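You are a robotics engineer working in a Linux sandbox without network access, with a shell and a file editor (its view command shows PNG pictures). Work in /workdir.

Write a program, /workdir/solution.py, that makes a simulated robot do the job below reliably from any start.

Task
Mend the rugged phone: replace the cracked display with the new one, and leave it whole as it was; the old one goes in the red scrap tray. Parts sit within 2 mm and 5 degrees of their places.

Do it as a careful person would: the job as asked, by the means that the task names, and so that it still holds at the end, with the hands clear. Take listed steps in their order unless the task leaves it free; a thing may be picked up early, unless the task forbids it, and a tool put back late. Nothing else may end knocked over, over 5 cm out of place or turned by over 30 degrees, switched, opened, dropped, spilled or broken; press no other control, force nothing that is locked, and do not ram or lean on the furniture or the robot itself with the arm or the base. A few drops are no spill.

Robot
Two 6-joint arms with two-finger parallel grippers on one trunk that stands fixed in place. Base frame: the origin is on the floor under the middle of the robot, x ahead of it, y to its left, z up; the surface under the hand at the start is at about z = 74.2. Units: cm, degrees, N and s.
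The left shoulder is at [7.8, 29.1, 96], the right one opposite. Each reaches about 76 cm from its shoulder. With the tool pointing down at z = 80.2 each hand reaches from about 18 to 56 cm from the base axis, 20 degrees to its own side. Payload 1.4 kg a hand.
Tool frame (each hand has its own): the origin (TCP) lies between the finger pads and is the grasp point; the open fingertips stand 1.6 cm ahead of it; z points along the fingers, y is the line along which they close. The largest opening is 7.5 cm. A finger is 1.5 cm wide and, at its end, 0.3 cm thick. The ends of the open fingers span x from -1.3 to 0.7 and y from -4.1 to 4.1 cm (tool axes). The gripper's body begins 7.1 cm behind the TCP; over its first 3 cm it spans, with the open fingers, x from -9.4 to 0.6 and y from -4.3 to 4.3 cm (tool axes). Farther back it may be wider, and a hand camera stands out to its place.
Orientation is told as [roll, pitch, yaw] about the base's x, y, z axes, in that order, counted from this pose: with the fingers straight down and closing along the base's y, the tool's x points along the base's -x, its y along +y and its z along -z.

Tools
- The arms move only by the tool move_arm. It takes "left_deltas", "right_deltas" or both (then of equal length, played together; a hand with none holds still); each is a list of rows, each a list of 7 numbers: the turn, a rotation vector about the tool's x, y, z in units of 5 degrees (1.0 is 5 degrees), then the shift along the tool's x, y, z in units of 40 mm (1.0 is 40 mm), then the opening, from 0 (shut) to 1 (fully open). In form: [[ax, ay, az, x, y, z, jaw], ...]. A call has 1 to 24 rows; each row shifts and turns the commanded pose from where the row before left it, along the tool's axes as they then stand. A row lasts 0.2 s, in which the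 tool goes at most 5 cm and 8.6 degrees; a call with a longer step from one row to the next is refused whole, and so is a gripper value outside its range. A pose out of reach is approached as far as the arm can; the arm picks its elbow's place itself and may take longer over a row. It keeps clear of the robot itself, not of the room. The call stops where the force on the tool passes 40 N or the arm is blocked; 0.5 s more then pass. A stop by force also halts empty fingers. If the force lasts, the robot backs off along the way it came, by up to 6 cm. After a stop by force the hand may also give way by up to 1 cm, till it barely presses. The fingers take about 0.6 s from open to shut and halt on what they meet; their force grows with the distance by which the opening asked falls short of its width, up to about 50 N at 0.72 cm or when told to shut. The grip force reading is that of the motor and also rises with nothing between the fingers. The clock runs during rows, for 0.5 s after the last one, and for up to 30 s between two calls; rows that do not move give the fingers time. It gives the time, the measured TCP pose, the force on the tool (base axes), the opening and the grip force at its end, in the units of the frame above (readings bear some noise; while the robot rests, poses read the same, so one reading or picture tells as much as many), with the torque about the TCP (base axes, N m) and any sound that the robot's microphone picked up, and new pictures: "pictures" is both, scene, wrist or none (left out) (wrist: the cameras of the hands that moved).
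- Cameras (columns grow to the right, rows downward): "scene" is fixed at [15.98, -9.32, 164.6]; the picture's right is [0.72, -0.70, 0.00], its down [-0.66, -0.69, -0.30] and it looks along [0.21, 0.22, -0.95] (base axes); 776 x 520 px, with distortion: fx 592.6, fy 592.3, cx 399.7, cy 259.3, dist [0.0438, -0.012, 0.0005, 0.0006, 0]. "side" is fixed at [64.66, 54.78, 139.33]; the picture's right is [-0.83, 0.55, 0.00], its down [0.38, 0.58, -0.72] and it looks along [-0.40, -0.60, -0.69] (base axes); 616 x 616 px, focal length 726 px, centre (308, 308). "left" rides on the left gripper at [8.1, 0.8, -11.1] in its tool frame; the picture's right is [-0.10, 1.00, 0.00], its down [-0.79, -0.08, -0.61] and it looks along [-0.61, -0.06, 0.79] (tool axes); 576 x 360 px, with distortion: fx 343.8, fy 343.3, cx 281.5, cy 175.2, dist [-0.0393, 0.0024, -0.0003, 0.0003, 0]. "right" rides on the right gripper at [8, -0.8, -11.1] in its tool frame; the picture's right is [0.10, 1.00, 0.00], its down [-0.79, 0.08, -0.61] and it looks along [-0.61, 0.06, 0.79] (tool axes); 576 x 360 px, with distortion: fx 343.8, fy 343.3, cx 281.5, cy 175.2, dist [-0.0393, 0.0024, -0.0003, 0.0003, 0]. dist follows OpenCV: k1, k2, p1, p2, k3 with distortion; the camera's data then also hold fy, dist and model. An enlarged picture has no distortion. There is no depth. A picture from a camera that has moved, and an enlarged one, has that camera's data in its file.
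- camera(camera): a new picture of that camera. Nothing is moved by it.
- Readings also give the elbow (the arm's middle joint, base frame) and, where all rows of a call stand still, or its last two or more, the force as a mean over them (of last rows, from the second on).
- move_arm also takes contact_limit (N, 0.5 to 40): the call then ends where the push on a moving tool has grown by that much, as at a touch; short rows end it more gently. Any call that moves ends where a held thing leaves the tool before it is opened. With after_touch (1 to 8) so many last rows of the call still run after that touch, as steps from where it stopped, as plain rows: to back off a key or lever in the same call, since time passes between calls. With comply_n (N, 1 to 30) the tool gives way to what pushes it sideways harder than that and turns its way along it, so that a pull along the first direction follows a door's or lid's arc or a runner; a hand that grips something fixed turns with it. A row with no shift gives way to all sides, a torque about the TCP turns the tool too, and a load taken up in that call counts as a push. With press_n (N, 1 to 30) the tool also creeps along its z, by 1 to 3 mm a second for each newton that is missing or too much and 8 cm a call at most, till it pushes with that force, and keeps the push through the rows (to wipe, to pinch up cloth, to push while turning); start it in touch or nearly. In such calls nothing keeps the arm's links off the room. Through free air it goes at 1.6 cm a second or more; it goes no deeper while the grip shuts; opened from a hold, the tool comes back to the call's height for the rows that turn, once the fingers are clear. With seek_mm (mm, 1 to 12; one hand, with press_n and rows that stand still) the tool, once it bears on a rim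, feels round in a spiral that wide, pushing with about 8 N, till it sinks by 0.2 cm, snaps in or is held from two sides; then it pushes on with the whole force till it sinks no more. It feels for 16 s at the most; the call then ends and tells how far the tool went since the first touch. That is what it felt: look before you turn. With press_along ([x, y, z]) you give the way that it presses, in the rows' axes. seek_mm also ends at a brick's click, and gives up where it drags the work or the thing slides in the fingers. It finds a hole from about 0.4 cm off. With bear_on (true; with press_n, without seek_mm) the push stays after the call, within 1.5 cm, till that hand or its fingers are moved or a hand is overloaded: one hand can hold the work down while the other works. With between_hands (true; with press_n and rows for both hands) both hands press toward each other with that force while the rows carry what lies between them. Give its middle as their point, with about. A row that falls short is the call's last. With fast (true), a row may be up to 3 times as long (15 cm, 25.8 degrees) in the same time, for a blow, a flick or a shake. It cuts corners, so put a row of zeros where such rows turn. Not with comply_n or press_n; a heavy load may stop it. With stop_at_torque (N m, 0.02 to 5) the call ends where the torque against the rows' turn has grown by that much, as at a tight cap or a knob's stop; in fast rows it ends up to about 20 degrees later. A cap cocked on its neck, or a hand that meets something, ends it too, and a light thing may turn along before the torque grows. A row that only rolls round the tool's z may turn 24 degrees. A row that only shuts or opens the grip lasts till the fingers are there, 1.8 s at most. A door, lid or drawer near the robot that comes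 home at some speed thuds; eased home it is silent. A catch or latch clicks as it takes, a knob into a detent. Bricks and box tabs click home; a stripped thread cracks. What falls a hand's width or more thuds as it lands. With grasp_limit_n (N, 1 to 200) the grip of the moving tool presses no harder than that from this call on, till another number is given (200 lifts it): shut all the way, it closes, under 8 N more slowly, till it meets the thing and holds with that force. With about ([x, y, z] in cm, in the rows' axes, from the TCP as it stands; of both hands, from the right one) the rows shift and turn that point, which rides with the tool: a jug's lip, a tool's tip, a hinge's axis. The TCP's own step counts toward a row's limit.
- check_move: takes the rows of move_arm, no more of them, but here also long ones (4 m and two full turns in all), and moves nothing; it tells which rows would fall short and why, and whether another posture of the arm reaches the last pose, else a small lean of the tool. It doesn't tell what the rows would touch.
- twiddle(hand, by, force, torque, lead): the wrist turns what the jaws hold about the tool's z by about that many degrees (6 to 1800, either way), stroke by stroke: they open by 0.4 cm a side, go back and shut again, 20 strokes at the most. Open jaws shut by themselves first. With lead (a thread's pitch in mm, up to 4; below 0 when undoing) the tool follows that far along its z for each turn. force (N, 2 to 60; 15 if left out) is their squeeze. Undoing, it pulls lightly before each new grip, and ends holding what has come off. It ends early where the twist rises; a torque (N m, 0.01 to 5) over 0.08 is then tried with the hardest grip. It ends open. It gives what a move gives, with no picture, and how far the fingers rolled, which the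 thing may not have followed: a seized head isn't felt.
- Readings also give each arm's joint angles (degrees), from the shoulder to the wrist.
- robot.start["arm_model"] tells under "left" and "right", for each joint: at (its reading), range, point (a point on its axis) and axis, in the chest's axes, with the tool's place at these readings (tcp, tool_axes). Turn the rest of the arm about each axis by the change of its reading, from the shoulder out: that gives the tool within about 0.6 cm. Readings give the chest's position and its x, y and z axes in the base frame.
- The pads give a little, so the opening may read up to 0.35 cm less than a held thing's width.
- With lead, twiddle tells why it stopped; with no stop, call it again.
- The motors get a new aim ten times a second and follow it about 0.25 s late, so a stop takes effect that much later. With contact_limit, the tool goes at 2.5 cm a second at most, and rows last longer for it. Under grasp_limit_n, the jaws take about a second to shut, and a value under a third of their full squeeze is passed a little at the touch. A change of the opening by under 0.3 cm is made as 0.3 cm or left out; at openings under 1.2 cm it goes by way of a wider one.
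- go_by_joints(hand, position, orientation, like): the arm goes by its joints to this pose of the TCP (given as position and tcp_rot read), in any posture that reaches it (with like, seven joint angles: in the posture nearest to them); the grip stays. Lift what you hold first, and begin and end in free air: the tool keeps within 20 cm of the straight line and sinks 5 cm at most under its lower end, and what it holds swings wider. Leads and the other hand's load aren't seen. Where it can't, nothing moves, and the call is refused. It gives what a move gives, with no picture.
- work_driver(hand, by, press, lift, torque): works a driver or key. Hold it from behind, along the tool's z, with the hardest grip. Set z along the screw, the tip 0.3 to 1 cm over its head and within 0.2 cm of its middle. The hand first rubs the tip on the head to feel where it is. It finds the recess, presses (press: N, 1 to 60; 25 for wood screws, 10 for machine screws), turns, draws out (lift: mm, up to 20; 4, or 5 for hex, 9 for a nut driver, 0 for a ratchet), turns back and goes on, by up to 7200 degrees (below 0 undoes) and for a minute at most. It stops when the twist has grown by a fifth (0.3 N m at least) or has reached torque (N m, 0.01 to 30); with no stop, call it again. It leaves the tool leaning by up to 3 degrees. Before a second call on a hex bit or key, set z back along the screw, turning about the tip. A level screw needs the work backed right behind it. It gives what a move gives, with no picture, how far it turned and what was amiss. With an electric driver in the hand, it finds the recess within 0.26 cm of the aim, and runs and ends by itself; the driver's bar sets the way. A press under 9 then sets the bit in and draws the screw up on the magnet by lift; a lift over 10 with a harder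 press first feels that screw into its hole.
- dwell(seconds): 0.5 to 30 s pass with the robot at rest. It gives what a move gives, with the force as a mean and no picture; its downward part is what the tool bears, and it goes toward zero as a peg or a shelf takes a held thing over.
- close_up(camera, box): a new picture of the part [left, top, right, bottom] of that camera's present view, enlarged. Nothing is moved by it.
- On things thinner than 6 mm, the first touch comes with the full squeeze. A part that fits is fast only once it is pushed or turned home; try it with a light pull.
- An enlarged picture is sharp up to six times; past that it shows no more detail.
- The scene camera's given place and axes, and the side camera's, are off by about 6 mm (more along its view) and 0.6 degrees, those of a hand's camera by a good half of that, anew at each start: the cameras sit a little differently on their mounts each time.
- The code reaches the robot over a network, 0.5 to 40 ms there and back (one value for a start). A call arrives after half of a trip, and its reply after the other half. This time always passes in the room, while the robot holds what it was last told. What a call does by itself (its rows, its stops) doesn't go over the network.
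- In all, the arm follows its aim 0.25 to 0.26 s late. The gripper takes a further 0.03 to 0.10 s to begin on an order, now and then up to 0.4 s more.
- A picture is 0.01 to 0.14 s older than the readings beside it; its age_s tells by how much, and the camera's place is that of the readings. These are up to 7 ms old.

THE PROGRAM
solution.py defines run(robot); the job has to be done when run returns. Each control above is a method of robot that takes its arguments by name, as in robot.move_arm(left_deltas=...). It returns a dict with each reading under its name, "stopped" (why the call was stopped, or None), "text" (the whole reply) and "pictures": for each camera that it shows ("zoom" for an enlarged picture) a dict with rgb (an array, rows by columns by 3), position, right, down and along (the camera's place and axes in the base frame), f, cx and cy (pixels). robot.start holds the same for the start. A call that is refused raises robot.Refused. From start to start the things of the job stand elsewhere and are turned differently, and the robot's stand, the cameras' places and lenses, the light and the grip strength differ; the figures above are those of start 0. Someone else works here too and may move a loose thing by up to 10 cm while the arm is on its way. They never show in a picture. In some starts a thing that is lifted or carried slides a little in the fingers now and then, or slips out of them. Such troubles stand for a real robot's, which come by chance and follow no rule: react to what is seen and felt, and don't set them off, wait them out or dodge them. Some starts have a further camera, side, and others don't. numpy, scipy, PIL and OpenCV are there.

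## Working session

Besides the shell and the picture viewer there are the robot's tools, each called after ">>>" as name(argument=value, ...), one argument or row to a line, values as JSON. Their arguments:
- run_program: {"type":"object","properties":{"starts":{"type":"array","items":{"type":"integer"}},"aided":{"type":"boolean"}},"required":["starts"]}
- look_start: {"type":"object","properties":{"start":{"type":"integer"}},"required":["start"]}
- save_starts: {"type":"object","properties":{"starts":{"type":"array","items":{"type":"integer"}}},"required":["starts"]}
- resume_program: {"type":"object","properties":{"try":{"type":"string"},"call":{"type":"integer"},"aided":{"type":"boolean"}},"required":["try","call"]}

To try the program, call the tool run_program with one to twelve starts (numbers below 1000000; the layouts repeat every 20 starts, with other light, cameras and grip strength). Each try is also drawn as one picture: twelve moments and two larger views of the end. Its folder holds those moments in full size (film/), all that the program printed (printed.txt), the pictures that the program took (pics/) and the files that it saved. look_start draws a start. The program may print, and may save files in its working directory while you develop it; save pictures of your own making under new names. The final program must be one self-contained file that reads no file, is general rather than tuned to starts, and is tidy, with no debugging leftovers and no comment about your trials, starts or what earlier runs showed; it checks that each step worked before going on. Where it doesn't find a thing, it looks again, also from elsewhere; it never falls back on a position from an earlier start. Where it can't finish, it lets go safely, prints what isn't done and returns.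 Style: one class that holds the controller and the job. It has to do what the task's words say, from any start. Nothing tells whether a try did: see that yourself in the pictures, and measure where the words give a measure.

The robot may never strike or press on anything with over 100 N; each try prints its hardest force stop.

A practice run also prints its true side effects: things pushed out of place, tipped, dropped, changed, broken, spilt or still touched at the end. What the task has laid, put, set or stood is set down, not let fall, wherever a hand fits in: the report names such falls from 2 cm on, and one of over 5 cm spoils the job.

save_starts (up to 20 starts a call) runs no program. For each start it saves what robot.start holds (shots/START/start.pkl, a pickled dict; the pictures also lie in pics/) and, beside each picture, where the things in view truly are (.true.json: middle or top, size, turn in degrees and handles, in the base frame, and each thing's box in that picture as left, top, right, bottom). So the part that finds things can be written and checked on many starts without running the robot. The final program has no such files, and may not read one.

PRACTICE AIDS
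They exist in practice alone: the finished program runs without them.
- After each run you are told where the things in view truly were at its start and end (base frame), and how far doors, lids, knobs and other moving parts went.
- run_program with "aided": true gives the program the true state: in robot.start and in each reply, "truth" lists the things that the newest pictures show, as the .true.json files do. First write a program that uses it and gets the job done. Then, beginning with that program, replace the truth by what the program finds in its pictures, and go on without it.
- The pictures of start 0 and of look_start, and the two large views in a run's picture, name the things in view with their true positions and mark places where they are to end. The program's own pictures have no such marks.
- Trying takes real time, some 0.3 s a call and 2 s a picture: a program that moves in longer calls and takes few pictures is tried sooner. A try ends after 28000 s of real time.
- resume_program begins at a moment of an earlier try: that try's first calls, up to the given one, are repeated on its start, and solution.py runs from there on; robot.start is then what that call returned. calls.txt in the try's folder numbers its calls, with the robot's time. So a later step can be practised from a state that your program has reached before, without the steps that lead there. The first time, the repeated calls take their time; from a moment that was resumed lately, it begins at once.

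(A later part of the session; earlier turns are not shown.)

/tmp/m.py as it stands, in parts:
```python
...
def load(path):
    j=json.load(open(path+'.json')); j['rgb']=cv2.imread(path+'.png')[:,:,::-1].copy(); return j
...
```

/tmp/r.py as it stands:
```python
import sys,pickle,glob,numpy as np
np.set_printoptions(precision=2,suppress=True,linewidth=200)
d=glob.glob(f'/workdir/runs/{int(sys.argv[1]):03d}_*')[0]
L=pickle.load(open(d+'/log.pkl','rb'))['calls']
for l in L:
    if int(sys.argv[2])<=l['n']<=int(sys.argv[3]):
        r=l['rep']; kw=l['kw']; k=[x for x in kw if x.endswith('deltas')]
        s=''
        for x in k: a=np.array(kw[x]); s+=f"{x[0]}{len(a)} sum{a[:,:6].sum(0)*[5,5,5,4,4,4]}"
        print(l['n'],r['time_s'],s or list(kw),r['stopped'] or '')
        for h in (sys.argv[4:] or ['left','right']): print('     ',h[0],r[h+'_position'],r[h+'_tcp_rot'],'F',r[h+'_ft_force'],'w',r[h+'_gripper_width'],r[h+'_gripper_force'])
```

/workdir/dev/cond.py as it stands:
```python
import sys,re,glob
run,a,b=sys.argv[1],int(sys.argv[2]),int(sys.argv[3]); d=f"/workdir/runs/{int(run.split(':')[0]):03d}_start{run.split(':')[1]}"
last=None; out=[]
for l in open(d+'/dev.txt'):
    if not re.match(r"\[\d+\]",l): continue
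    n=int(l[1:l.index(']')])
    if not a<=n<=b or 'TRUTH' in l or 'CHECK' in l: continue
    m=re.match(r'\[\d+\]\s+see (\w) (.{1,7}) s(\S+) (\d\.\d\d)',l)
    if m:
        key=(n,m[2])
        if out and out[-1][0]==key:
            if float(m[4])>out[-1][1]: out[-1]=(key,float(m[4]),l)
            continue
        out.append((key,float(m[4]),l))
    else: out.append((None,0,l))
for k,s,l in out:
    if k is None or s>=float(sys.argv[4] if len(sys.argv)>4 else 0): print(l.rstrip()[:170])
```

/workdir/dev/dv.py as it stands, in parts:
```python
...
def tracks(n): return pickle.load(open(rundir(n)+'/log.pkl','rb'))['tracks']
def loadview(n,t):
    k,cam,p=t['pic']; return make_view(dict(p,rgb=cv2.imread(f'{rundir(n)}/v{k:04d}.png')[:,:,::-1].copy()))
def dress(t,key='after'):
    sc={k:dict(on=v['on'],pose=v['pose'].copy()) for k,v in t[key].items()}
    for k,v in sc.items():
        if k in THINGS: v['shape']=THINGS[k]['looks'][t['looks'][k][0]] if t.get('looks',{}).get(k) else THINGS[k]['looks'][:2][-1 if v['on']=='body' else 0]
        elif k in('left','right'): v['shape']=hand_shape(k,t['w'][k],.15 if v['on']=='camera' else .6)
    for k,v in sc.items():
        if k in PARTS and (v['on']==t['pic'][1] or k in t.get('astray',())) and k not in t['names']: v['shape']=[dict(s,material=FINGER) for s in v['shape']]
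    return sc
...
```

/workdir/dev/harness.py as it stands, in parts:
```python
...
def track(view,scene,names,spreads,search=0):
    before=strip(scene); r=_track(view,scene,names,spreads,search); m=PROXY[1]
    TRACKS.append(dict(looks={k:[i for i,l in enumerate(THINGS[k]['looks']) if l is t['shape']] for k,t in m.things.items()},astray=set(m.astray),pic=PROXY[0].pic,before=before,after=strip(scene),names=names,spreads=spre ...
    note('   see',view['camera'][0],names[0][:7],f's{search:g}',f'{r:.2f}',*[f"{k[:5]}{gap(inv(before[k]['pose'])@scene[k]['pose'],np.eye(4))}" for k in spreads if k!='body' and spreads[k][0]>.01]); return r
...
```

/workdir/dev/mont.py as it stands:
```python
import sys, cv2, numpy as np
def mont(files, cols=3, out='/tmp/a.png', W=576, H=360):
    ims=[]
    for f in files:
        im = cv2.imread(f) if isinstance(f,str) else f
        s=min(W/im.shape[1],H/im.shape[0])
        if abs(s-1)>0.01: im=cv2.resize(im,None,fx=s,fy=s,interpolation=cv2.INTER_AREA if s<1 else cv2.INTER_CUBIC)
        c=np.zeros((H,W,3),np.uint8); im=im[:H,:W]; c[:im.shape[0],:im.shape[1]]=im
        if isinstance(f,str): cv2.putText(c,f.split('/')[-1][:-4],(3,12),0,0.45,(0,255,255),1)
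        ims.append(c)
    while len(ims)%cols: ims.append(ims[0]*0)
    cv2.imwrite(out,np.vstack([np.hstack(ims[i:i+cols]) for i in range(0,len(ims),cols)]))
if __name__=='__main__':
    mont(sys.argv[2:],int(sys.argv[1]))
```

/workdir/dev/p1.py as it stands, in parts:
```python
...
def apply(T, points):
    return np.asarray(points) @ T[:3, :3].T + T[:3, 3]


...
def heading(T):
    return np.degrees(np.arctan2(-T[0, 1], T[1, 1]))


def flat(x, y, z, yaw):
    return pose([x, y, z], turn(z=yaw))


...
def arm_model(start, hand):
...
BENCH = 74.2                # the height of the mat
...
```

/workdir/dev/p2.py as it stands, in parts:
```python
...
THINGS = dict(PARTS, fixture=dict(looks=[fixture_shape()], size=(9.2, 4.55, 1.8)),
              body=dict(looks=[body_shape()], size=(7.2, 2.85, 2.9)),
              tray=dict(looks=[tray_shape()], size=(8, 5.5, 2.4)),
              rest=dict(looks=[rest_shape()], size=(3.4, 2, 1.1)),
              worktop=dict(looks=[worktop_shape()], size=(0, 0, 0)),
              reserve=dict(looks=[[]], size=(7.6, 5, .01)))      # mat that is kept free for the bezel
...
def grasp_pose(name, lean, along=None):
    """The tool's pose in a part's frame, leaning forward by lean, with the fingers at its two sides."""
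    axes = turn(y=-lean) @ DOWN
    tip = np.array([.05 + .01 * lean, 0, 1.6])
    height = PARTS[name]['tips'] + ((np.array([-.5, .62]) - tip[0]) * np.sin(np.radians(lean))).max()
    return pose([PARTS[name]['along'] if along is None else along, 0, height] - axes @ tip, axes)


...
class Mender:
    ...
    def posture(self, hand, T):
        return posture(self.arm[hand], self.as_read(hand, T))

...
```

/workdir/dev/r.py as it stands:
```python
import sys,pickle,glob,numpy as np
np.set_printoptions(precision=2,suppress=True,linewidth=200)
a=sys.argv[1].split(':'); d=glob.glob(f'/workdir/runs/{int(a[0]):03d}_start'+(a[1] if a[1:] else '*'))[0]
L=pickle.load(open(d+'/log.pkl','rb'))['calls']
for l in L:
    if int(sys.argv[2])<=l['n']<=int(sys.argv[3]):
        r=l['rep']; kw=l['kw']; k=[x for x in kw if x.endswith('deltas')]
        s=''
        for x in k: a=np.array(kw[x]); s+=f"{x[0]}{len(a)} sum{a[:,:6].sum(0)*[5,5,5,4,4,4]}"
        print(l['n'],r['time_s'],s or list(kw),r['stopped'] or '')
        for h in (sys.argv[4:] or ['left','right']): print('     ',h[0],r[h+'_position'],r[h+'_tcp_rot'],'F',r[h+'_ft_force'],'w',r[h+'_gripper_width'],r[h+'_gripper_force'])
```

```bash
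cd /workdir; cat > /tmp/reach.py <<'E'
import sys; sys.path.insert(0,'/workdir/dev')
exec(open('/workdir/dev/dv.py').read().split("if __name__")[0])
st=pickle.load(open('/workdir/shots/0/start.pkl','rb')); arm=arm_model(st,'left'); print(arm['range'].T)
for lean in (-30,-25,35,40):
  for yaw in (0,-30,-60,30):
    print('lean',lean,'yaw',yaw)
    for x in (48,44,40,36,32,28,24):
        s=f'{x}: '
        for y in (40,32,24,16,8,0,-8):
            T=flat(x,y,BENCH,yaw)@grasp_pose('orange bumper',lean); q=posture(arm,T)
            cam=apply(T,[8.1,0,-11.1])
            if q is None: s+='    --     '
            else:
                d=np.abs(q[:,None]-arm['range']).min(1); s+=f"e{q[2]:3.0f} j{d.argmin()}:{d.min():3.0f}"+('c' if cam[0]<20.5 and cam[2]<86.5 else ' ')
            s+=' '
        print(s)
E
python3 /tmp/reach.py; grep REACH runs/080_start12/dev.txt | head -2; python3 dev/r.py 80:12 520 530 left | cut -c1-160; grep -c CHECK runs/080_start7/dev.txt; grep CHECK runs/080_start7/dev.txt | cut -c1-230 | sed -n '1,4p;20,24p'
```

```text
[[-148.  -88.    2.  -88.    2. -118.]
 [ 173.  118.  175.   88.  178.  118.]]
lean -30 yaw 0
48:     --          --          --          --          --          --          --      
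44:     --          --          --          --          --          --          --      
40:     --          --          --          --          --          --          --      
36: e 70 j3: 13  e 75 j3: 15  e 73 j3: 14  e 65 j3: 11      --          --          --      
32: e 86 j3: 21  e 91 j3: 23  e 89 j3: 22  e 82 j3: 20  e 68 j3: 14      --          --      
28: e100 j3: 29  e104 j3: 30  e103 j3: 29  e 96 j3: 27  e 84 j3: 23  e 63 j3: 15      --      
24: e112 j3: 35  e116 j3: 36  e114 j3: 36  e108 j3: 34  e 96 j3: 30  e 78 j3: 23  e 48 j3: 10  
lean -30 yaw -30
48:     --          --          --          --          --          --          --      
44:     --          --          --          --          --          --          --      
40: e 66 j3: 14  e 64 j3: 11  e 55 j3:  5      --          --          --          --      
36: e 84 j3: 23  e 82 j3: 20  e 75 j3: 15  e 60 j3:  7      --          --          --      
32: e 98 j3: 31  e 97 j3: 28  e 90 j3: 23  e 77 j3: 16      --          --          --      
28: e110 j3: 38  e109 j3: 34  e102 j3: 29  e 90 j3: 23  e 72 j3: 13      --          --      
24: e122 j3: 44  e120 j3: 40  e114 j3: 35  e102 j3: 29  e 84 j3: 20  e 57 j3:  7      --      
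lean -30 yaw -60
48: e 54 j3: 16  e 44 j3:  8      --          --          --          --          --      
44: e 75 j3: 27  e 68 j3: 20  e 54 j3:  9      --          --          --          --      
40: e 90 j3: 35  e 85 j3: 28  e 73 j3: 18  e 52 j3:  5      --          --          --      
36: e104 j3: 42  e 98 j3: 34  e 87 j3: 25  e 70 j3: 14      --          --          --      
32: e116 j3: 48  e110 j3: 40  e100 j3: 31  e 83 j3: 21  e 58 j3:  6      --          --      
28: e127 j2: 48  e121 j3: 45  e110 j3: 36  e 94 j3: 26  e 72 j3: 13      --          --      
24: e137 j2: 38  e131 j2: 44  e120 j3: 41  e104 j3: 30  e 82 j3: 18      --          --      
lean -30 yaw 30
48:     --          --          --          --          --          --          --      
44:     --          --          --          --          --          --          --      
40:     --      e 61 j3:  9  e 66 j3: 13  e 64 j3: 15  e 55 j3: 13      --          --      
36: e 69 j3: 11  e 79 j3: 18  e 84 j3: 22  e 82 j3: 24  e 75 j3: 24  e 60 j3: 20      --      
32: e 84 j3: 20  e 94 j3: 26  e 98 j3: 30  e 97 j3: 32  e 90 j3: 32  e 78 j3: 30  e 56 j3: 23  
28: e 97 j3: 26  e106 j3: 32  e110 j3: 36  e109 j3: 39  e103 j3: 40  e 91 j3: 39  e 73 j3: 33  
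24: e108 j3: 32  e118 j3: 38  e122 j3: 43  e120 j3: 46  e114 j3: 47  e102 j3: 46  e 85 j3: 42  
lean -25 yaw 0
48:     --          --          --          --          --          --          --      
44:     --          --          --          --          --          --          --      
40: e 59 j3: 10  e 64 j3: 12  e 63 j3: 12  e 53 j3:  7      --          --          --      
36: e 78 j3: 20  e 82 j3: 22  e 81 j3: 21  e 73 j3: 18  e 58 j3: 12      --          --      
32: e 93 j3: 28  e 97 j3: 29  e 95 j3: 29  e 89 j3: 26  e 76 j3: 21  e 53 j3: 11      --      
28: e105 j3: 34  e109 j3: 36  e108 j3: 35  e101 j3: 33  e 89 j3: 29  e 71 j3: 21      --      
24: e117 j3: 41  e121 j3: 42  e119 j3: 41  e113 j3: 39  e101 j3: 35  e 83 j3: 29  e 56 j3: 17  
lean -25 yaw -30
48:     --          --          --          --          --          --          --      
44: e 52 j3: 10  e 51 j3:  7      --          --          --          --          --      
40: e 73 j3: 21  e 72 j3: 19  e 65 j3: 13      --          --          --          --      
36: e 89 j3: 29  e 88 j3: 27  e 82 j3: 22  e 69 j3: 15      --          --          --      
32: e103 j3: 36  e102 j3: 34  e 96 j3: 29  e 84 j3: 23  e 65 j3: 13      --          --      
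28: e115 j3: 43  e114 j3: 40  e108 j3: 35  e 97 j3: 29  e 79 j3: 20  e 51 j3:  6      --      
24: e126 j3: 49  e125 j3: 45  e119 j3: 41  e107 j3: 35  e 91 j3: 27  e 66 j3: 15      --      
lean -25 yaw -60
48: e 60 j3: 22  e 54 j3: 15      --          --          --          --          --      
44: e 79 j3: 31  e 74 j3: 25  e 62 j3: 16      --          --          --          --      
40: e 94 j3: 39  e 90 j3: 33  e 79 j3: 25  e 61 j3: 14      --          --          --      
36: e107 j3: 46  e103 j3: 39  e 93 j3: 31  e 77 j3: 21  e 51 j3:  6      --          --      
32: e119 j3: 52  e114 j3: 45  e105 j3: 37  e 90 j3: 27  e 67 j3: 15      --          --      
28: e130 j2: 45  e125 j3: 50  e115 j3: 41  e100 j3: 32  e 79 j3: 20      --          --      
24: e140 j2: 35  e135 j2: 40  e124 j3: 45  e109 j3: 36  e 89 j3: 25  e 59 j3: 10      --      
lean -25 yaw 30
48:     --          --          --          --          --          --          --      
44:     --          --      e 52 j3:  9  e 49 j3: 10      --          --          --      
40: e 58 j3: 10  e 70 j3: 16  e 74 j3: 20  e 71 j3: 21  e 63 j3: 19  e 43 j3: 12      --      
36: e 77 j3: 19  e 86 j3: 25  e 90 j3: 28  e 88 j3: 30  e 80 j3: 29  e 66 j3: 25  e 37 j3: 13  
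32: e 91 j3: 26  e100 j3: 32  e103 j3: 35  e101 j3: 37  e 94 j3: 37  e 81 j3: 34  e 61 j3: 26  
28: e103 j3: 32  e112 j3: 38  e115 j3: 41  e113 j3: 44  e106 j3: 44  e 94 j3: 42  e 76 j3: 36  
24: e114 j3: 38  e123 j3: 43  e126 j3: 47  e124 j3: 50  e117 j3: 51  e105 j3: 49  e 87 j5: 40  
lean 35 yaw 0
48: e120 j2: 55  e124 j2: 51  e123 j2: 52  e117 j2: 58  e105 j2: 70  e 88 j4: 66  e 63 j1: 56  
44: e131 j2: 44  e135 j2: 40  e133 j2: 42  e127 j2: 48  e115 j2: 60  e 98 j4: 65  e 75 j4: 62  
40: e140 j2: 35  e145 j2: 30  e143 j2: 32  e136 j2: 39  e123 j2: 52  e106 j4: 63  e 84 j4: 60  
36: e149 j2: 26  e154 j2: 21  e152 j2: 23  e144 j2: 31  e131 j2: 44  e113 j4: 61  e 91 j4: 59  
32: e157 j2: 18c e163 j2: 12c e161 j2: 14c e152 j2: 23c e137 j2: 38c e119 j2: 56c e 97 j4: 57c 
28: e165 j2: 10c     --      e170 j2:  5c e158 j2: 17c e142 j2: 33c e124 j2: 51c e101 j5: 54c 
24:     --          --          --      e164 j2: 11c e146 j2: 29c e127 j2: 48c e104 j5: 48c 
lean 35 yaw -30
48: e112 j4: 62  e119 j2: 56  e121 j2: 54  e118 j2: 57  e109 j2: 66  e 96 j1: 72  e 76 j1: 62  
44: e122 j2: 53  e130 j2: 45  e132 j2: 43  e128 j2: 47  e119 j2: 56  e106 j2: 69  e 87 j1: 67  
40: e131 j2: 44  e140 j2: 35  e142 j2: 33  e138 j2: 37  e128 j2: 47  e115 j2: 60  e 96 j1: 72  
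36: e140 j2: 35  e149 j2: 26  e151 j2: 24  e147 j2: 28  e137 j2: 38  e122 j2: 53  e104 j2: 71  
32: e147 j2: 28c e158 j2: 17c e161 j2: 14c e156 j2: 19c e144 j2: 31c e129 j2: 46c e110 j2: 65c 
28: e154 j2: 21c e166 j2:  9c e170 j2:  5c e163 j2: 12c e151 j2: 24c e134 j2: 41c e115 j2: 60c 
24: e159 j2: 16c     --          --          --      e156 j2: 19c e139 j2: 36c e119 j2: 56c 
lean 35 yaw -60
48: e 95 j5: 38  e105 j5: 51  e110 j4: 58  e110 j4: 63  e104 j4: 68  e 92 j1: 70  e 75 j1: 61  
44: e106 j5: 35  e116 j5: 49  e122 j2: 53  e121 j2: 54  e115 j2: 60  e104 j2: 71  e 87 j1: 67  
40: e116 j5: 32  e127 j5: 47  e132 j2: 43  e131 j2: 44  e125 j2: 50  e114 j2: 61  e 97 j1: 72  
36: e125 j5: 28  e136 j2: 39  e142 j2: 33  e141 j2: 34  e134 j2: 41  e122 j2: 53  e106 j2: 69  
32: e133 j5: 22  e145 j2: 30  e152 j2: 23  e151 j2: 24  e143 j2: 32  e130 j2: 45  e113 j2: 62  
28: e139 j5: 16  e153 j2: 22  e161 j2: 14  e160 j2: 15  e151 j2: 24  e137 j2: 38  e119 j2: 56  
24: e145 j5:  8c e160 j2: 15c e170 j2:  5c e168 j2:  7c e158 j2: 17c e143 j2: 32c e124 j2: 51c 
lean 35 yaw 30
48: e120 j2: 55  e121 j2: 54  e116 j2: 59  e106 j4: 60  e 91 j4: 57  e 68 j3: 47      --      
44: e131 j2: 44  e131 j2: 44  e127 j2: 48  e116 j2: 59  e101 j5: 54  e 80 j5: 45  e 44 j3: 28  
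40: e140 j2: 35  e141 j2: 34  e136 j2: 39  e125 j2: 50  e110 j5: 50  e 89 j5: 41  e 58 j3: 33  
36: e150 j2: 25  e151 j2: 24  e145 j2: 30  e133 j2: 42  e117 j5: 45  e 96 j5: 36  e 68 j5: 29  
32: e159 j2: 16c e160 j2: 15c e153 j2: 22c e140 j2: 35c e123 j5: 39c e102 j5: 30c e 75 j5: 23c 
28: e168 j2:  7c e169 j2:  6c e161 j2: 14c e146 j2: 29c e128 j5: 32c e107 j5: 23c e 80 j5: 18c 
24:     --          --      e167 j2:  8c e150 j2: 25c e131 j5: 23c e110 j5: 16c e 83 j5: 12c 
lean 40 yaw 0
48: e126 j2: 49  e130 j2: 45  e128 j2: 47  e122 j2: 53  e111 j2: 64  e 94 j4: 63  e 70 j1: 58  
44: e136 j2: 39  e140 j2: 35  e139 j2: 36  e132 j2: 43  e120 j2: 55  e103 j4: 61  e 81 j4: 58  
40: e145 j2: 30  e150 j2: 25  e148 j2: 27  e140 j2: 35  e128 j2: 47  e111 j4: 59  e 89 j4: 56  
36: e154 j2: 21  e159 j2: 16  e157 j2: 18  e149 j2: 26  e135 j2: 40  e117 j4: 57  e 95 j4: 54  
32: e162 j2: 13c e168 j2:  7c e166 j2:  9c e156 j2: 19c e141 j2: 34c e122 j2: 53c e100 j4: 52c 
28: e169 j2:  6c     --          --      e162 j2: 13c e145 j2: 30c e126 j2: 49c e104 j4: 51c 
24:     --          --          --      e167 j2:  8c e148 j2: 27c e128 j2: 47c e106 j5: 47c 
lean 40 yaw -30
48: e116 j4: 58  e124 j2: 51  e126 j2: 49  e123 j2: 52  e115 j2: 60  e102 j2: 73  e 84 j1: 64  
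44: e126 j2: 49  e134 j2: 41  e137 j2: 38  e133 j2: 42  e125 j2: 50  e112 j2: 63  e 94 j1: 69  
40: e134 j2: 41  e144 j2: 31  e146 j2: 29  e143 j2: 32  e134 j2: 41  e120 j2: 55  e102 j2: 73  
36: e142 j2: 33  e153 j2: 22  e156 j2: 19  e152 j2: 23  e142 j2: 33  e128 j2: 47  e109 j2: 66  
32: e149 j2: 26c e161 j2: 14c e165 j2: 10c e160 j2: 15c e149 j2: 26c e134 j2: 41c e115 j2: 60c 
28: e155 j2: 20c e169 j2:  6c     --      e168 j2:  7c e155 j2: 20c e139 j2: 36c e120 j2: 55c 
24: e159 j2: 16c     --          --          --      e160 j2: 15c e143 j2: 32c e123 j2: 52c 
lean 40 yaw -60
48: e 95 j5: 36  e107 j5: 49  e113 j4: 54  e114 j4: 59  e109 j4: 64  e 99 j4: 70  e 83 j1: 64  
44: e106 j5: 33  e118 j5: 48  e124 j2: 51  e125 j2: 50  e120 j2: 55  e109 j2: 66  e 94 j1: 69  
40: e116 j5: 29  e128 j5: 45  e135 j2: 40  e135 j2: 40  e130 j2: 45  e119 j2: 56  e104 j2: 71  
36: e124 j5: 24  e137 j2: 38  e145 j2: 30  e145 j2: 30  e139 j2: 36  e128 j2: 47  e112 j2: 63  
32: e131 j5: 18  e146 j2: 29  e154 j2: 21  e155 j2: 20  e148 j2: 27  e135 j2: 40  e119 j2: 56  
28: e138 j5: 11  e153 j2: 22  e163 j2: 12  e164 j2: 11  e155 j2: 20  e142 j2: 33  e125 j2: 50  
24:     --      e160 j2: 15c     --          --      e162 j2: 13c e148 j2: 27c e130 j2: 45c 
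lean 40 yaw 30
48: e125 j2: 50  e126 j2: 49  e120 j2: 55  e110 j4: 55  e 94 j4: 52  e 71 j5: 48      --      
44: e136 j2: 39  e136 j2: 39  e130 j2: 45  e120 j4: 54  e104 j4: 51  e 81 j5: 44  e 45 j3: 30  
40: e145 j2: 30  e146 j2: 29  e140 j2: 35  e128 j2: 47  e111 j5: 49  e 90 j5: 39  e 58 j5: 32  
36: e155 j2: 20  e155 j2: 20  e148 j2: 27  e135 j2: 40  e118 j5: 43  e 96 j5: 33  e 67 j5: 26  
32: e164 j2: 11c e164 j2: 11c e156 j2: 19c e142 j2: 33c e123 j5: 36c e102 j5: 27c e 73 j5: 21c 
28:     --          --      e163 j2: 12c e147 j2: 28c e127 j5: 28c e105 j5: 20c e 78 j5: 15c 
24:     --          --      e168 j2:  7c e150 j2: 25c e130 j5: 19c e108 j5: 13c e 80 j5:  8c 
[526] REACH as the arm can: row 2 (row 2: joint 4 at its end (1 is at the shoulder); short by 0.4 cm and 2.0 degrees)
[530] REACH as the arm can: row 3 (row 3: joint 4 at its end (1 is at the shoulder); short by 0.6 cm and 0.0 degrees)
520 562.8 r1 sum[-0.01 -0.16  0.08 -0.03 -0.05 -0.08] 
      l [32.71, 9.34, 83.65] [3.3, -9.0, -63.5] F [-0.6, -0.1, -1.1] w 7.5 0.1
522 563.9 l3 sum[ 0. -0. -0.  0.  0.  0.] 
      l [32.72, 9.32, 83.72] [3.4, -9.1, -63.5] F [0.2, -0.1, -2.7] w 7.2 0.0
523 566.3 l9 sum[ 3.18 43.48  1.67 -0.55 -0.9   5.01] 
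      l [32.78, 8.23, 79.79] [-0.2, 31.0, -64.1] F [-4.7, 5.1, 1.3] w 7.2 0.1
524 567.0 ['hand', 'position', 'orientation', 'like'] 
      l [32.75, 8.28, 79.91] [-0.3, 31.3, -64.1] F [-4.2, 4.6, 2.7] w 7.2 0.1
526 568.2 l4 sum[ 0.28  4.38  0.66 -0.55  0.35  0.9 ] 
      l [32.82, 8.4, 79.64] [-0.3, 32.0, -64.3] F [-4.1, 6.3, 1.5] w 7.2 0.1
527 569.0 ['hand', 'position', 'orientation', 'like'] 
      l [32.83, 8.4, 79.67] [-0.3, 32.0, -64.2] F [-0.4, 0.7, -1.2] w 7.2 0.1
528 569.7 ['hand', 'position', 'orientation', 'like'] 
      l [32.83, 8.4, 79.67] [-0.3, 32.0, -64.2] F [-0.8, 0.2, 0.0] w 7.2 0.0
529 570.5 l1 sum[-0.1  -0.55 -0.16 -0.01  0.08 -0.3 ] 
      l [32.84, 8.41, 79.68] [-0.3, 31.9, -64.2] F [1.6, -1.0, -0.2] w 7.2 0.1
530 571.6 l8 sum[-0.47 -1.72 -0.25  2.07  0.16 -4.46] 
      l [33.13, 8.18, 80.87] [0.2, 30.5, -63.8] F [2.8, -1.2, -1.3] w 7.2 0.0
3
[27] CHECK left hand would fall short: row 1, 2, 3, 4 (row 1: the arm can't take that pose from this posture; short by 6.0 cm and 3.0 degrees; no clear posture reaches the last pose from here; it does with the t
[29] CHECK right hand would fall short: row 2, 3, 4 (row 2: joint 4 at its end (1 is at the shoulder); short by 23.8 cm and 76.0 degrees; no clear posture reaches the last pose from here)
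[34] CHECK right hand would fall short: row 2, 3, 4 (row 2: joint 4 at its end (1 is at the shoulder); short by 23.6 cm and 75.0 degrees; no clear posture reaches the last pose from here)
```

View /tmp/a.png

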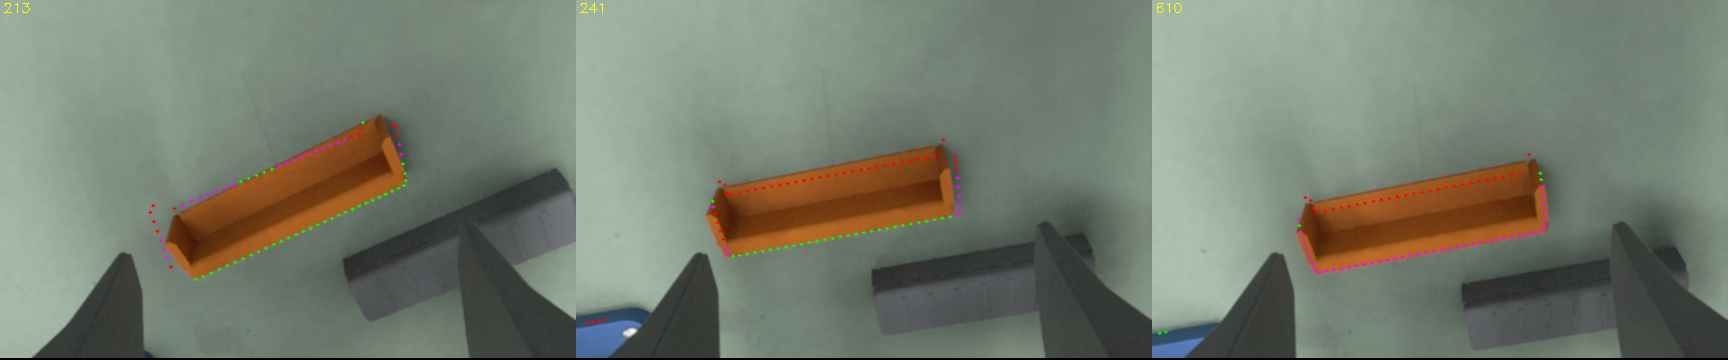

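```bash
cd /workdir; python3 dev/cond.py 80:7 160 236 | cut -c1-150 | head -60; python3 dev/r.py 80:7 186 202 left | cut -c1-120 | grep -v "^[0-9]" | tail -3
```

```text
[166]    see s orange  s1.5 0.79 orang[-0.18  0.15  0.21  2.39  0.72  0.57]
[170]    see l fixture s2 0.00 slack[0. 0. 0. 0. 0. 0.]
[170]    see l orange  s2 1.00 orang[-0.2   0.47 -0.66 -0.43  0.28 -0.28]
[170] TROUBLE in check_upright the orange bumper has fallen over
[178]    see l fixture s2 0.00 slack[0. 0. 0. 0. 0. 0.]
[178]    see l orange  s2 1.00 orang[-0.04 -0.09 -0.05 -0.83  0.34 -0.39]
[180]    see l fixture s0.6 0.00 slack[0. 0. 0. 0. 0. 0.]
[180]    see l orange  s0.6 1.00 orang[ 0.    0.09 -0.02 -0.36 -0.12  0.05]
[184]    see l fixture s0 0.00 slack[0. 0. 0. 0. 0. 0.]
[184]    see l orange  s0 0.98 orang[ 0.04 -0.    0.05 -0.19  0.4   0.02]
[186]   grasp orange bumper w=6.34 lean 1 held [-0.08  0.    0.14 -0.25  0.59  0.  ]
[202]    see l orange  s2 1.00 orang[ 0.05  0.12 -0.49  0.64  0.91 -1.14]
[202] TROUBLE in check_upright the orange bumper has fallen over
[210]    see l fixture s2 0.00 slack[0. 0. 0. 0. 0. 0.]
[210]    see l orange  s2 1.00 orang[ 0.05 -0.11 -0.11  0.72  0.26  0.23]
[212]    see l fixture s0.6 0.00 slack[0. 0. 0. 0. 0. 0.]
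[212]    see l orange  s0.6 1.00 orang[-0.01 -0.01 -0.04  0.   -0.14 -0.02]
[215]    see l fixture s0 0.00 slack[0. 0. 0. 0. 0. 0.]
[215]    see l orange  s0 0.97 orang[-0.03  0.    0.01 -0.03  0.26 -0.01]
[217]   grasp orange bumper w=6.34 lean 1 held [-0.02  0.   -0.02 -0.18  0.48 -0.  ]
[234]    see l orange  s2 1.00 orang[-0.02  0.07 -0.48  0.7   0.92 -0.71]
[234] TROUBLE in check_upright the orange bumper has fallen over
      l [42.7, 29.54, 76.06] [-1.6, -2.2, -57.5] F [-0.4, -0.7, 0.5] w 6.34 20.9
      l [42.7, 29.52, 76.06] [-1.6, -2.2, -57.5] F [0.2, 0.1, -0.4] w 7.49 0.2
      l [43.0, 29.5, 79.56] [-1.1, -2.5, -57.5] F [-1.3, -0.4, -2.5] w 7.49 0.0
```

```bash
cd /workdir; cat > /tmp/fl.py <<'E'
import sys; sys.path.insert(0,'/workdir/dev')
exec(open('/workdir/dev/dv.py').read().split("if __name__")[0]); 
def go(run,a,b,name):
  for t in tracks(run):
    if a<=t['pic'][0]<=b and t['names'][0]==name and t['search']>1 and t['r']>.15 and t['before'][name]['on']=='bench':
        v=loadview(run,t); out=[]
        for shape in (THINGS[name]['looks'][0],THINGS[name]['fallen']):
            sc=dress(t,'before'); sc[name]['shape']=shape; r=track(v,sc,t['names'],t['spreads'],t['search']); out.append((r,sc[name]['pose']))
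        print(run,t['pic'][0],t['pic'][1],'from',t['before'][name]['pose'][:3,3],round(heading(t['before'][name]['pose'])),'up %.2f fallen %.2f'%(out[0][0],out[1][0]),out[1][1][:3,3],round(heading(out[1][1])))
go('80:10',190,256,'orange bumper'); go('80:12',163,240,'orange bumper'); go('80:0',188,200,'orange bumper'); go('80:7',159,171,'orange bumper')
print('upright ones'); go('78:183',775,800,'orange bumper')
for s in (180,181,182,184,185,186): go(f'78:{s}',0,1000,'orange bumper'); go(f'78:{s}',0,1000,'grey bumper')
E
time python3 /tmp/fl.py; grep TRUTH runs/080_start12/dev.txt | head -3
```

```text
80:10 196 scene from [31.89 15.58 74.2 ] 0 up 0.43 fallen 0.84 [32.11 14.94 75.53] 2
80:10 197 scene from [31.89 13.15 74.2 ] 0 up 0.23 fallen 0.40 [32.2  13.15 75.74] 0
80:10 198 scene from [31.69 18.   74.2 ] 7 up 0.22 fallen 0.33 [31.95 18.03 75.11] 1
80:10 204 right from [31.97 13.11 74.2 ] -7 up 0.16 fallen 0.50 [31.75 13.14 74.64] -5
80:10 204 right from [31.97 13.11 75.75] -7 up 0.57 fallen 0.85 [31.34 13.31 75.6 ] -11
80:10 204 right from [31.97 13.11 75.75] -7 up 0.29 fallen 0.47 [31.34 13.27 75.61] 6
80:10 206 right from [32.6  15.39 74.2 ] -15 up 0.35 fallen 1.00 [31.97 14.93 74.41] -5
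80:10 206 right from [32.6  15.39 75.75] -15 up 0.67 fallen 0.73 [31.69 15.24 75.12] -14
80:10 206 right from [32.6  15.39 75.75] -15 up 0.27 fallen 0.31 [32.45 15.   75.47] -11
80:10 213 left from [31.48 15.6  75.72] -21 up 0.47 fallen 0.44 [30.78 15.13 75.76] -16
80:10 213 left from [31.48 15.6  74.2 ] -21 up 0.16 fallen 0.12 [31.86 15.49 74.28] -18
80:10 213 left from [31.48 15.6  74.2 ] -21 up 0.16 fallen 0.12 [31.86 15.49 74.28] -18
80:10 213 left from [31.48 15.6  75.75] -21 up 0.46 fallen 0.40 [30.68 15.24 75.75] -18
80:10 213 left from [31.48 15.6  75.72] -21 up 0.45 fallen 0.46 [30.74 15.2  75.49] -14
80:10 227 right from [31.14 14.86 74.2 ] -7 up 0.55 fallen 1.00 [31.07 14.73 74.34] -5
80:10 228 right from [30.93 12.37 74.2 ] -7 up 0.28 fallen 0.43 [30.72 12.4  74.68] -5
80:10 229 right from [31.35 17.35 74.2 ] -7 up 0.25 fallen 0.37 [31.15 17.37 74.66] -6
80:10 230 right from [28.65 12.99 74.2 ] 82 up 0.20 fallen 0.23 [28.54 12.53 73.99] 83
80:10 235 right from [31.36 16.73 74.2 ] -7 up 0.72 fallen 0.94 [31.22 16.12 74.68] -5
80:10 241 left from [31.4  16.8  74.29] -5 up 0.49 fallen 0.51 [31.35 16.81 74.27] 0
80:10 241 left from [31.4 16.8 74.2] -5 up 0.56 fallen 0.51 [31.37 16.81 74.21] 0
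80:10 241 left from [31.4  16.8  74.29] -5 up 0.49 fallen 0.51 [31.37 16.8  74.22] 0
80:10 249 right from [ 32.58 -22.7   75.75] -38 up 0.21 fallen 0.28 [ 33.14 -22.9   76.09] -36
80:10 250 right from [35.44 -6.72 74.2 ] 1 up 0.16 fallen 0.17 [35.43 -6.19 74.69] -2
80:12 170 scene from [31.8  37.15 74.2 ] 0 up 0.48 fallen 0.60 [31.68 37.16 74.3 ] 1
80:12 171 scene from [31.8  39.57 74.2 ] 0 up 0.21 fallen 0.23 [31.8  39.57 74.95] 1
80:12 172 scene from [31.8  34.72 74.2 ] 0 up 0.22 fallen 0.21 [31.77 34.72 74.4 ] 0
80:12 172 scene from [31.8  34.72 75.75] 0 up 0.23 fallen 0.71 [32.03 35.77 76.06] 7
80:12 172 scene from [31.8  34.72 75.75] 0 up 0.23 fallen 0.34 [32.19 34.22 76.71] -6
80:12 201 left from [30.73 37.89 74.2 ] 0 up 0.48 fallen 1.00 [30.99 37.9  73.95] 0
80:12 202 left from [30.94 40.38 74.2 ] -7 up 0.22 fallen 0.39 [30.83 40.39 74.33] -1
80:12 203 left from [30.73 35.39 74.2 ] 0 up 0.26 fallen 0.40 [30.78 35.39 74.39] 0
80:12 203 left from [30.73 35.39 75.75] 0 up 0.27 fallen 0.38 [30.12 35.38 75.73] -12
80:12 203 left from [30.73 35.39 75.75] 0 up 0.29 fallen 0.35 [30.35 35.62 75.32] 12
80:12 209 left from [31.35 34.69 74.2 ] -7 up 0.17 fallen 0.36 [31.47 34.67 74.36] -1
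80:12 209 left from [31.35 34.69 75.75] -7 up 0.49 fallen 0.79 [30.79 35.65 75.69] -12
80:12 210 left from [31.56 37.18 74.2 ] -7 up 0.32 fallen 1.00 [31.43 37.54 74.42] -1
80:12 212 left from [33.46 34.49 74.31] -90 up 0.23 fallen 0.21 [33.93 34.74 74.79] -91
80:12 212 left from [33.46 34.49 74.36] -90 up 0.23 fallen 0.21 [33.89 34.72 74.79] -90
80:12 212 left from [33.46 34.49 75.75] -90 up 0.24 fallen 0.18 [33.65 34.67 75.98] -90
80:12 217 left from [30.51 37.56 74.2 ] 0 up 0.53 fallen 0.99 [30.39 37.65 74.32] 1
80:12 218 left from [30.51 40.05 74.2 ] 0 up 0.27 fallen 0.42 [30.34 40.05 74.38] 0
80:12 220 left from [32.43 39.53 74.84] 82 up 0.21 fallen 0.14 [32.9  39.47 75.07] 88
80:12 220 left from [32.43 39.53 75.34] 82 up 0.21 fallen 0.15 [32.5  39.52 75.37] 87
80:12 220 left from [32.43 39.53 75.75] 83 up 0.21 fallen 0.18 [32.68 39.5  75.88] 90
80:12 225 left from [44.26  7.82 74.2 ] -90 up 0.33 fallen 0.00 [44.26  7.82 74.2 ] -90
80:12 225 left from [44.26  7.82 75.75] -90 up 0.38 fallen 0.00 [44.26  7.82 75.75] -90
80:0 195 scene from [27.53 22.15 74.2 ] 0 up 0.73 fallen 0.96 [27.52 22.18 74.01] -1
80:0 199 left from [27.39 22.16 74.33] 0 up 0.43 fallen 1.00 [27.3  22.17 74.23] 0
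80:0 199 left from [27.39 22.16 74.2 ] 0 up 0.51 fallen 1.00 [27.3  22.17 74.23] 0
80:0 199 left from [27.39 22.16 74.33] 0 up 0.53 fallen 1.00 [27.28 22.2  74.29] 1
80:7 166 scene from [40.62 28.83 74.2 ] 0 up 0.79 fallen 1.00 [40.6  29.   73.93] -1
80:7 170 left from [40.46 29.01 74.35] 1 up 0.49 fallen 1.00 [40.25 29.48 73.69] 0
80:7 170 left from [40.46 29.01 74.2 ] 1 up 0.52 fallen 1.00 [40.26 29.48 73.68] 0
80:7 170 left from [40.46 29.01 74.35] 1 up 0.60 fallen 1.00 [40.25 29.5  73.71] 0
upright ones
78:183 782 scene from [40.61 43.07 74.2 ] 7 up 1.00 fallen 0.81 [41.01 43.63 74.19] 10
78:183 786 left from [40.65 43.61 74.21] 10 up 1.00 fallen 0.99 [40.88 43.31 73.66] 10
78:183 786 left from [40.35 43.22 74.06] 10 up 1.00 fallen 0.67 [40.57 43.24 73.58] 10
78:183 791 left from [40.35 43.22 74.06] 10 up 1.00 fallen 1.00 [40.95 43.34 73.7 ] 10
78:183 791 left from [40.36 43.25 74.11] 10 up 1.00 fallen 0.67 [40.58 43.26 73.63] 10
78:180 139 left from [28.77 -0.82 74.2 ] 0 up 1.00 fallen 0.67 [29.   -0.81 73.69] -1
78:180 139 left from [28.78 -0.8  74.15] -1 up 1.00 fallen 0.67 [29.   -0.8  73.69] 0
78:180 510 left from [28.78 -0.8  74.15] -1 up 1.00 fallen 0.67 [29.01 -0.78 73.64] -1
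78:180 510 left from [28.79 -0.77 74.11] -1 up 1.00 fallen 0.67 [29.01 -0.78 73.64] -1
78:180 89 left from [44.15 34.52 74.2 ] 0 up 0.97 fallen 0.63 [44.31 34.46 73.74] 1
78:180 89 left from [44.21 34.46 74.19] 1 up 0.97 fallen 0.52 [45.17 34.56 74.06] 1
78:180 545 left from [44.21 34.46 74.19] 1 up 0.89 fallen 0.71 [44.04 34.61 74.19] 0
78:180 545 left from [44.35 34.4  74.01] 0 up 0.91 fallen 0.82 [44.37 34.41 73.57] 0
78:181 150 left from [43.22 14.89 74.2 ] 0 up 1.00 fallen 0.67 [43.63 14.91 73.58] -1
78:181 150 left from [43.36 14.92 74.06] -1 up 1.00 fallen 0.67 [43.63 14.92 73.58] -1
78:181 476 left from [43.36 14.92 74.06] -1 up 0.98 fallen 0.70 [43.73 15.15 73.83] -1
78:181 476 left from [43.44 15.16 74.31] 0 up 0.96 fallen 0.70 [43.73 15.16 73.83] 0
78:181 82 left from [48.97 14.94 74.2 ] 0 up 0.75 fallen 0.63 [49.41 15.05 73.8 ] -1
78:181 82 left from [48.93 15.12 74.44] -1 up 0.75 fallen 0.47 [48.79 14.86 74.36] -1
78:181 543 left from [48.93 15.12 74.44] -1 up 0.92 fallen 0.45 [48.12 15.2  74.31] 0
78:181 543 left from [48.66 14.86 73.61] 0 up 0.90 fallen 0.49 [48.47 14.99 73.59] 0
78:182 137 left from [43.66  9.49 74.2 ] 0 up 0.98 fallen 0.52 [43.67  9.39 73.81] 0
78:182 137 left from [43.79  9.49 73.87] 0 up 0.98 fallen 0.68 [44.05  9.49 73.41] 1
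78:182 479 left from [43.79  9.49 73.87] 0 up 0.98 fallen 0.67 [44.14  9.46 73.57] 1
78:182 479 left from [43.85  9.47 74.04] 1 up 0.98 fallen 0.67 [44.13  9.47 73.58] 1
78:182 80 left from [49.53 11.26 74.2 ] 0 up 0.85 fallen 0.65 [50.08 11.36 73.84] -1
78:182 80 left from [49.74 11.38 74.38] -1 up 0.90 fallen 0.50 [49.61 11.23 74.29] -1
78:182 531 left from [49.74 11.38 74.38] -1 up 0.92 fallen 0.45 [49.09 11.85 74.28] 0
78:182 531 left from [49.64 11.49 73.56] 0 up 0.91 fallen 0.53 [49.61 11.54 73.19] 0
78:184 182 left from [31.04 19.63 74.2 ] 0 up 1.00 fallen 0.67 [31.28 19.63 73.61] 0
78:184 182 left from [31.06 19.63 74.07] 0 up 1.00 fallen 0.67 [31.28 19.63 73.6 ] 0
78:184 576 left from [31.06 19.63 74.07] 0 up 1.00 fallen 0.67 [31.35 19.72 73.51] 0
78:184 576 left from [31.13 19.72 73.98] 0 up 1.00 fallen 0.67 [31.36 19.72 73.51] 0
78:184 84 left from [44.15 32.82 74.2 ] 0 up 0.92 fallen 0.64 [45.44 32.88 73.88] 0
78:184 84 left from [44.26 32.89 74.27] 0 up 0.92 fallen 0.62 [45.32 32.93 74.04] 0
78:184 616 left from [44.26 32.89 74.27] 0 up 0.97 fallen 0.49 [43.6  32.83 74.21] 0
78:184 616 left from [43.9  32.64 73.96] 0 up 0.97 fallen 0.67 [43.9  32.63 73.45] 0
78:185 155 left from [29.28 29.19 74.2 ] 0 up 1.00 fallen 0.67 [29.42 29.18 73.62] 1
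78:185 155 left from [29.2  29.18 74.07] 0 up 1.00 fallen 0.67 [29.42 29.18 73.62] 1
78:185 513 left from [29.2  29.18 74.07] 0 up 1.00 fallen 0.67 [29.41 29.17 73.63] 1
78:185 513 left from [29.19 29.17 74.09] 1 up 1.00 fallen 0.67 [29.41 29.17 73.63] 1
78:185 88 left from [39.31 35.74 74.2 ] 0 up 0.94 fallen 0.63 [40.56 35.67 73.7 ] 2
78:185 88 left from [39.39 35.65 74.07] 2 up 0.94 fallen 0.63 [40.53 35.68 73.75] 2
78:185 551 left from [39.39 35.65 74.07] 2 up 0.80 fallen 0.47 [39.38 36.1  74.04] 1
78:185 551 left from [39.52 36.03 74.17] 1 up 0.80 fallen 0.47 [39.33 36.12 74.14] 1
78:186 133 left from [34.86 20.35 74.2 ] 0 up 1.00 fallen 0.67 [35.07 20.35 73.63] 0
78:186 133 left from [34.85 20.35 74.09] 0 up 1.00 fallen 0.67 [35.07 20.35 73.63] 0
78:186 548 left from [34.85 20.35 74.09] 0 up 1.00 fallen 0.67 [35.17 20.23 73.66] 0
78:186 548 left from [34.95 20.24 74.12] 0 up 1.00 fallen 0.67 [35.17 20.24 73.66] 0
78:186 87 left from [39.85 20.3  74.2 ] 0 up 0.95 fallen 0.63 [40.87 20.28 74.04] 0
78:186 87 left from [39.92 20.34 74.18] 0 up 0.92 fallen 0.63 [40.82 20.28 74.12] 0
78:186 588 left from [39.92 20.34 74.18] 0 up 0.85 fallen 0.47 [39.84 20.76 74.15] 0
78:186 588 left from [40.05 20.63 74.13] 0 up 0.85 fallen 0.57 [40.06 20.63 73.65] 0
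[170]    TRUTH orange bumper [32.2, 37.6, 75.0] yaw -90.0 tilt 90
[525]    TRUTH orange bumper [32.0, 9.3, 75.0] yaw -150.0 tilt 90
real	0m29.394s
user	0m28.782s
sys	0m0.987s
```

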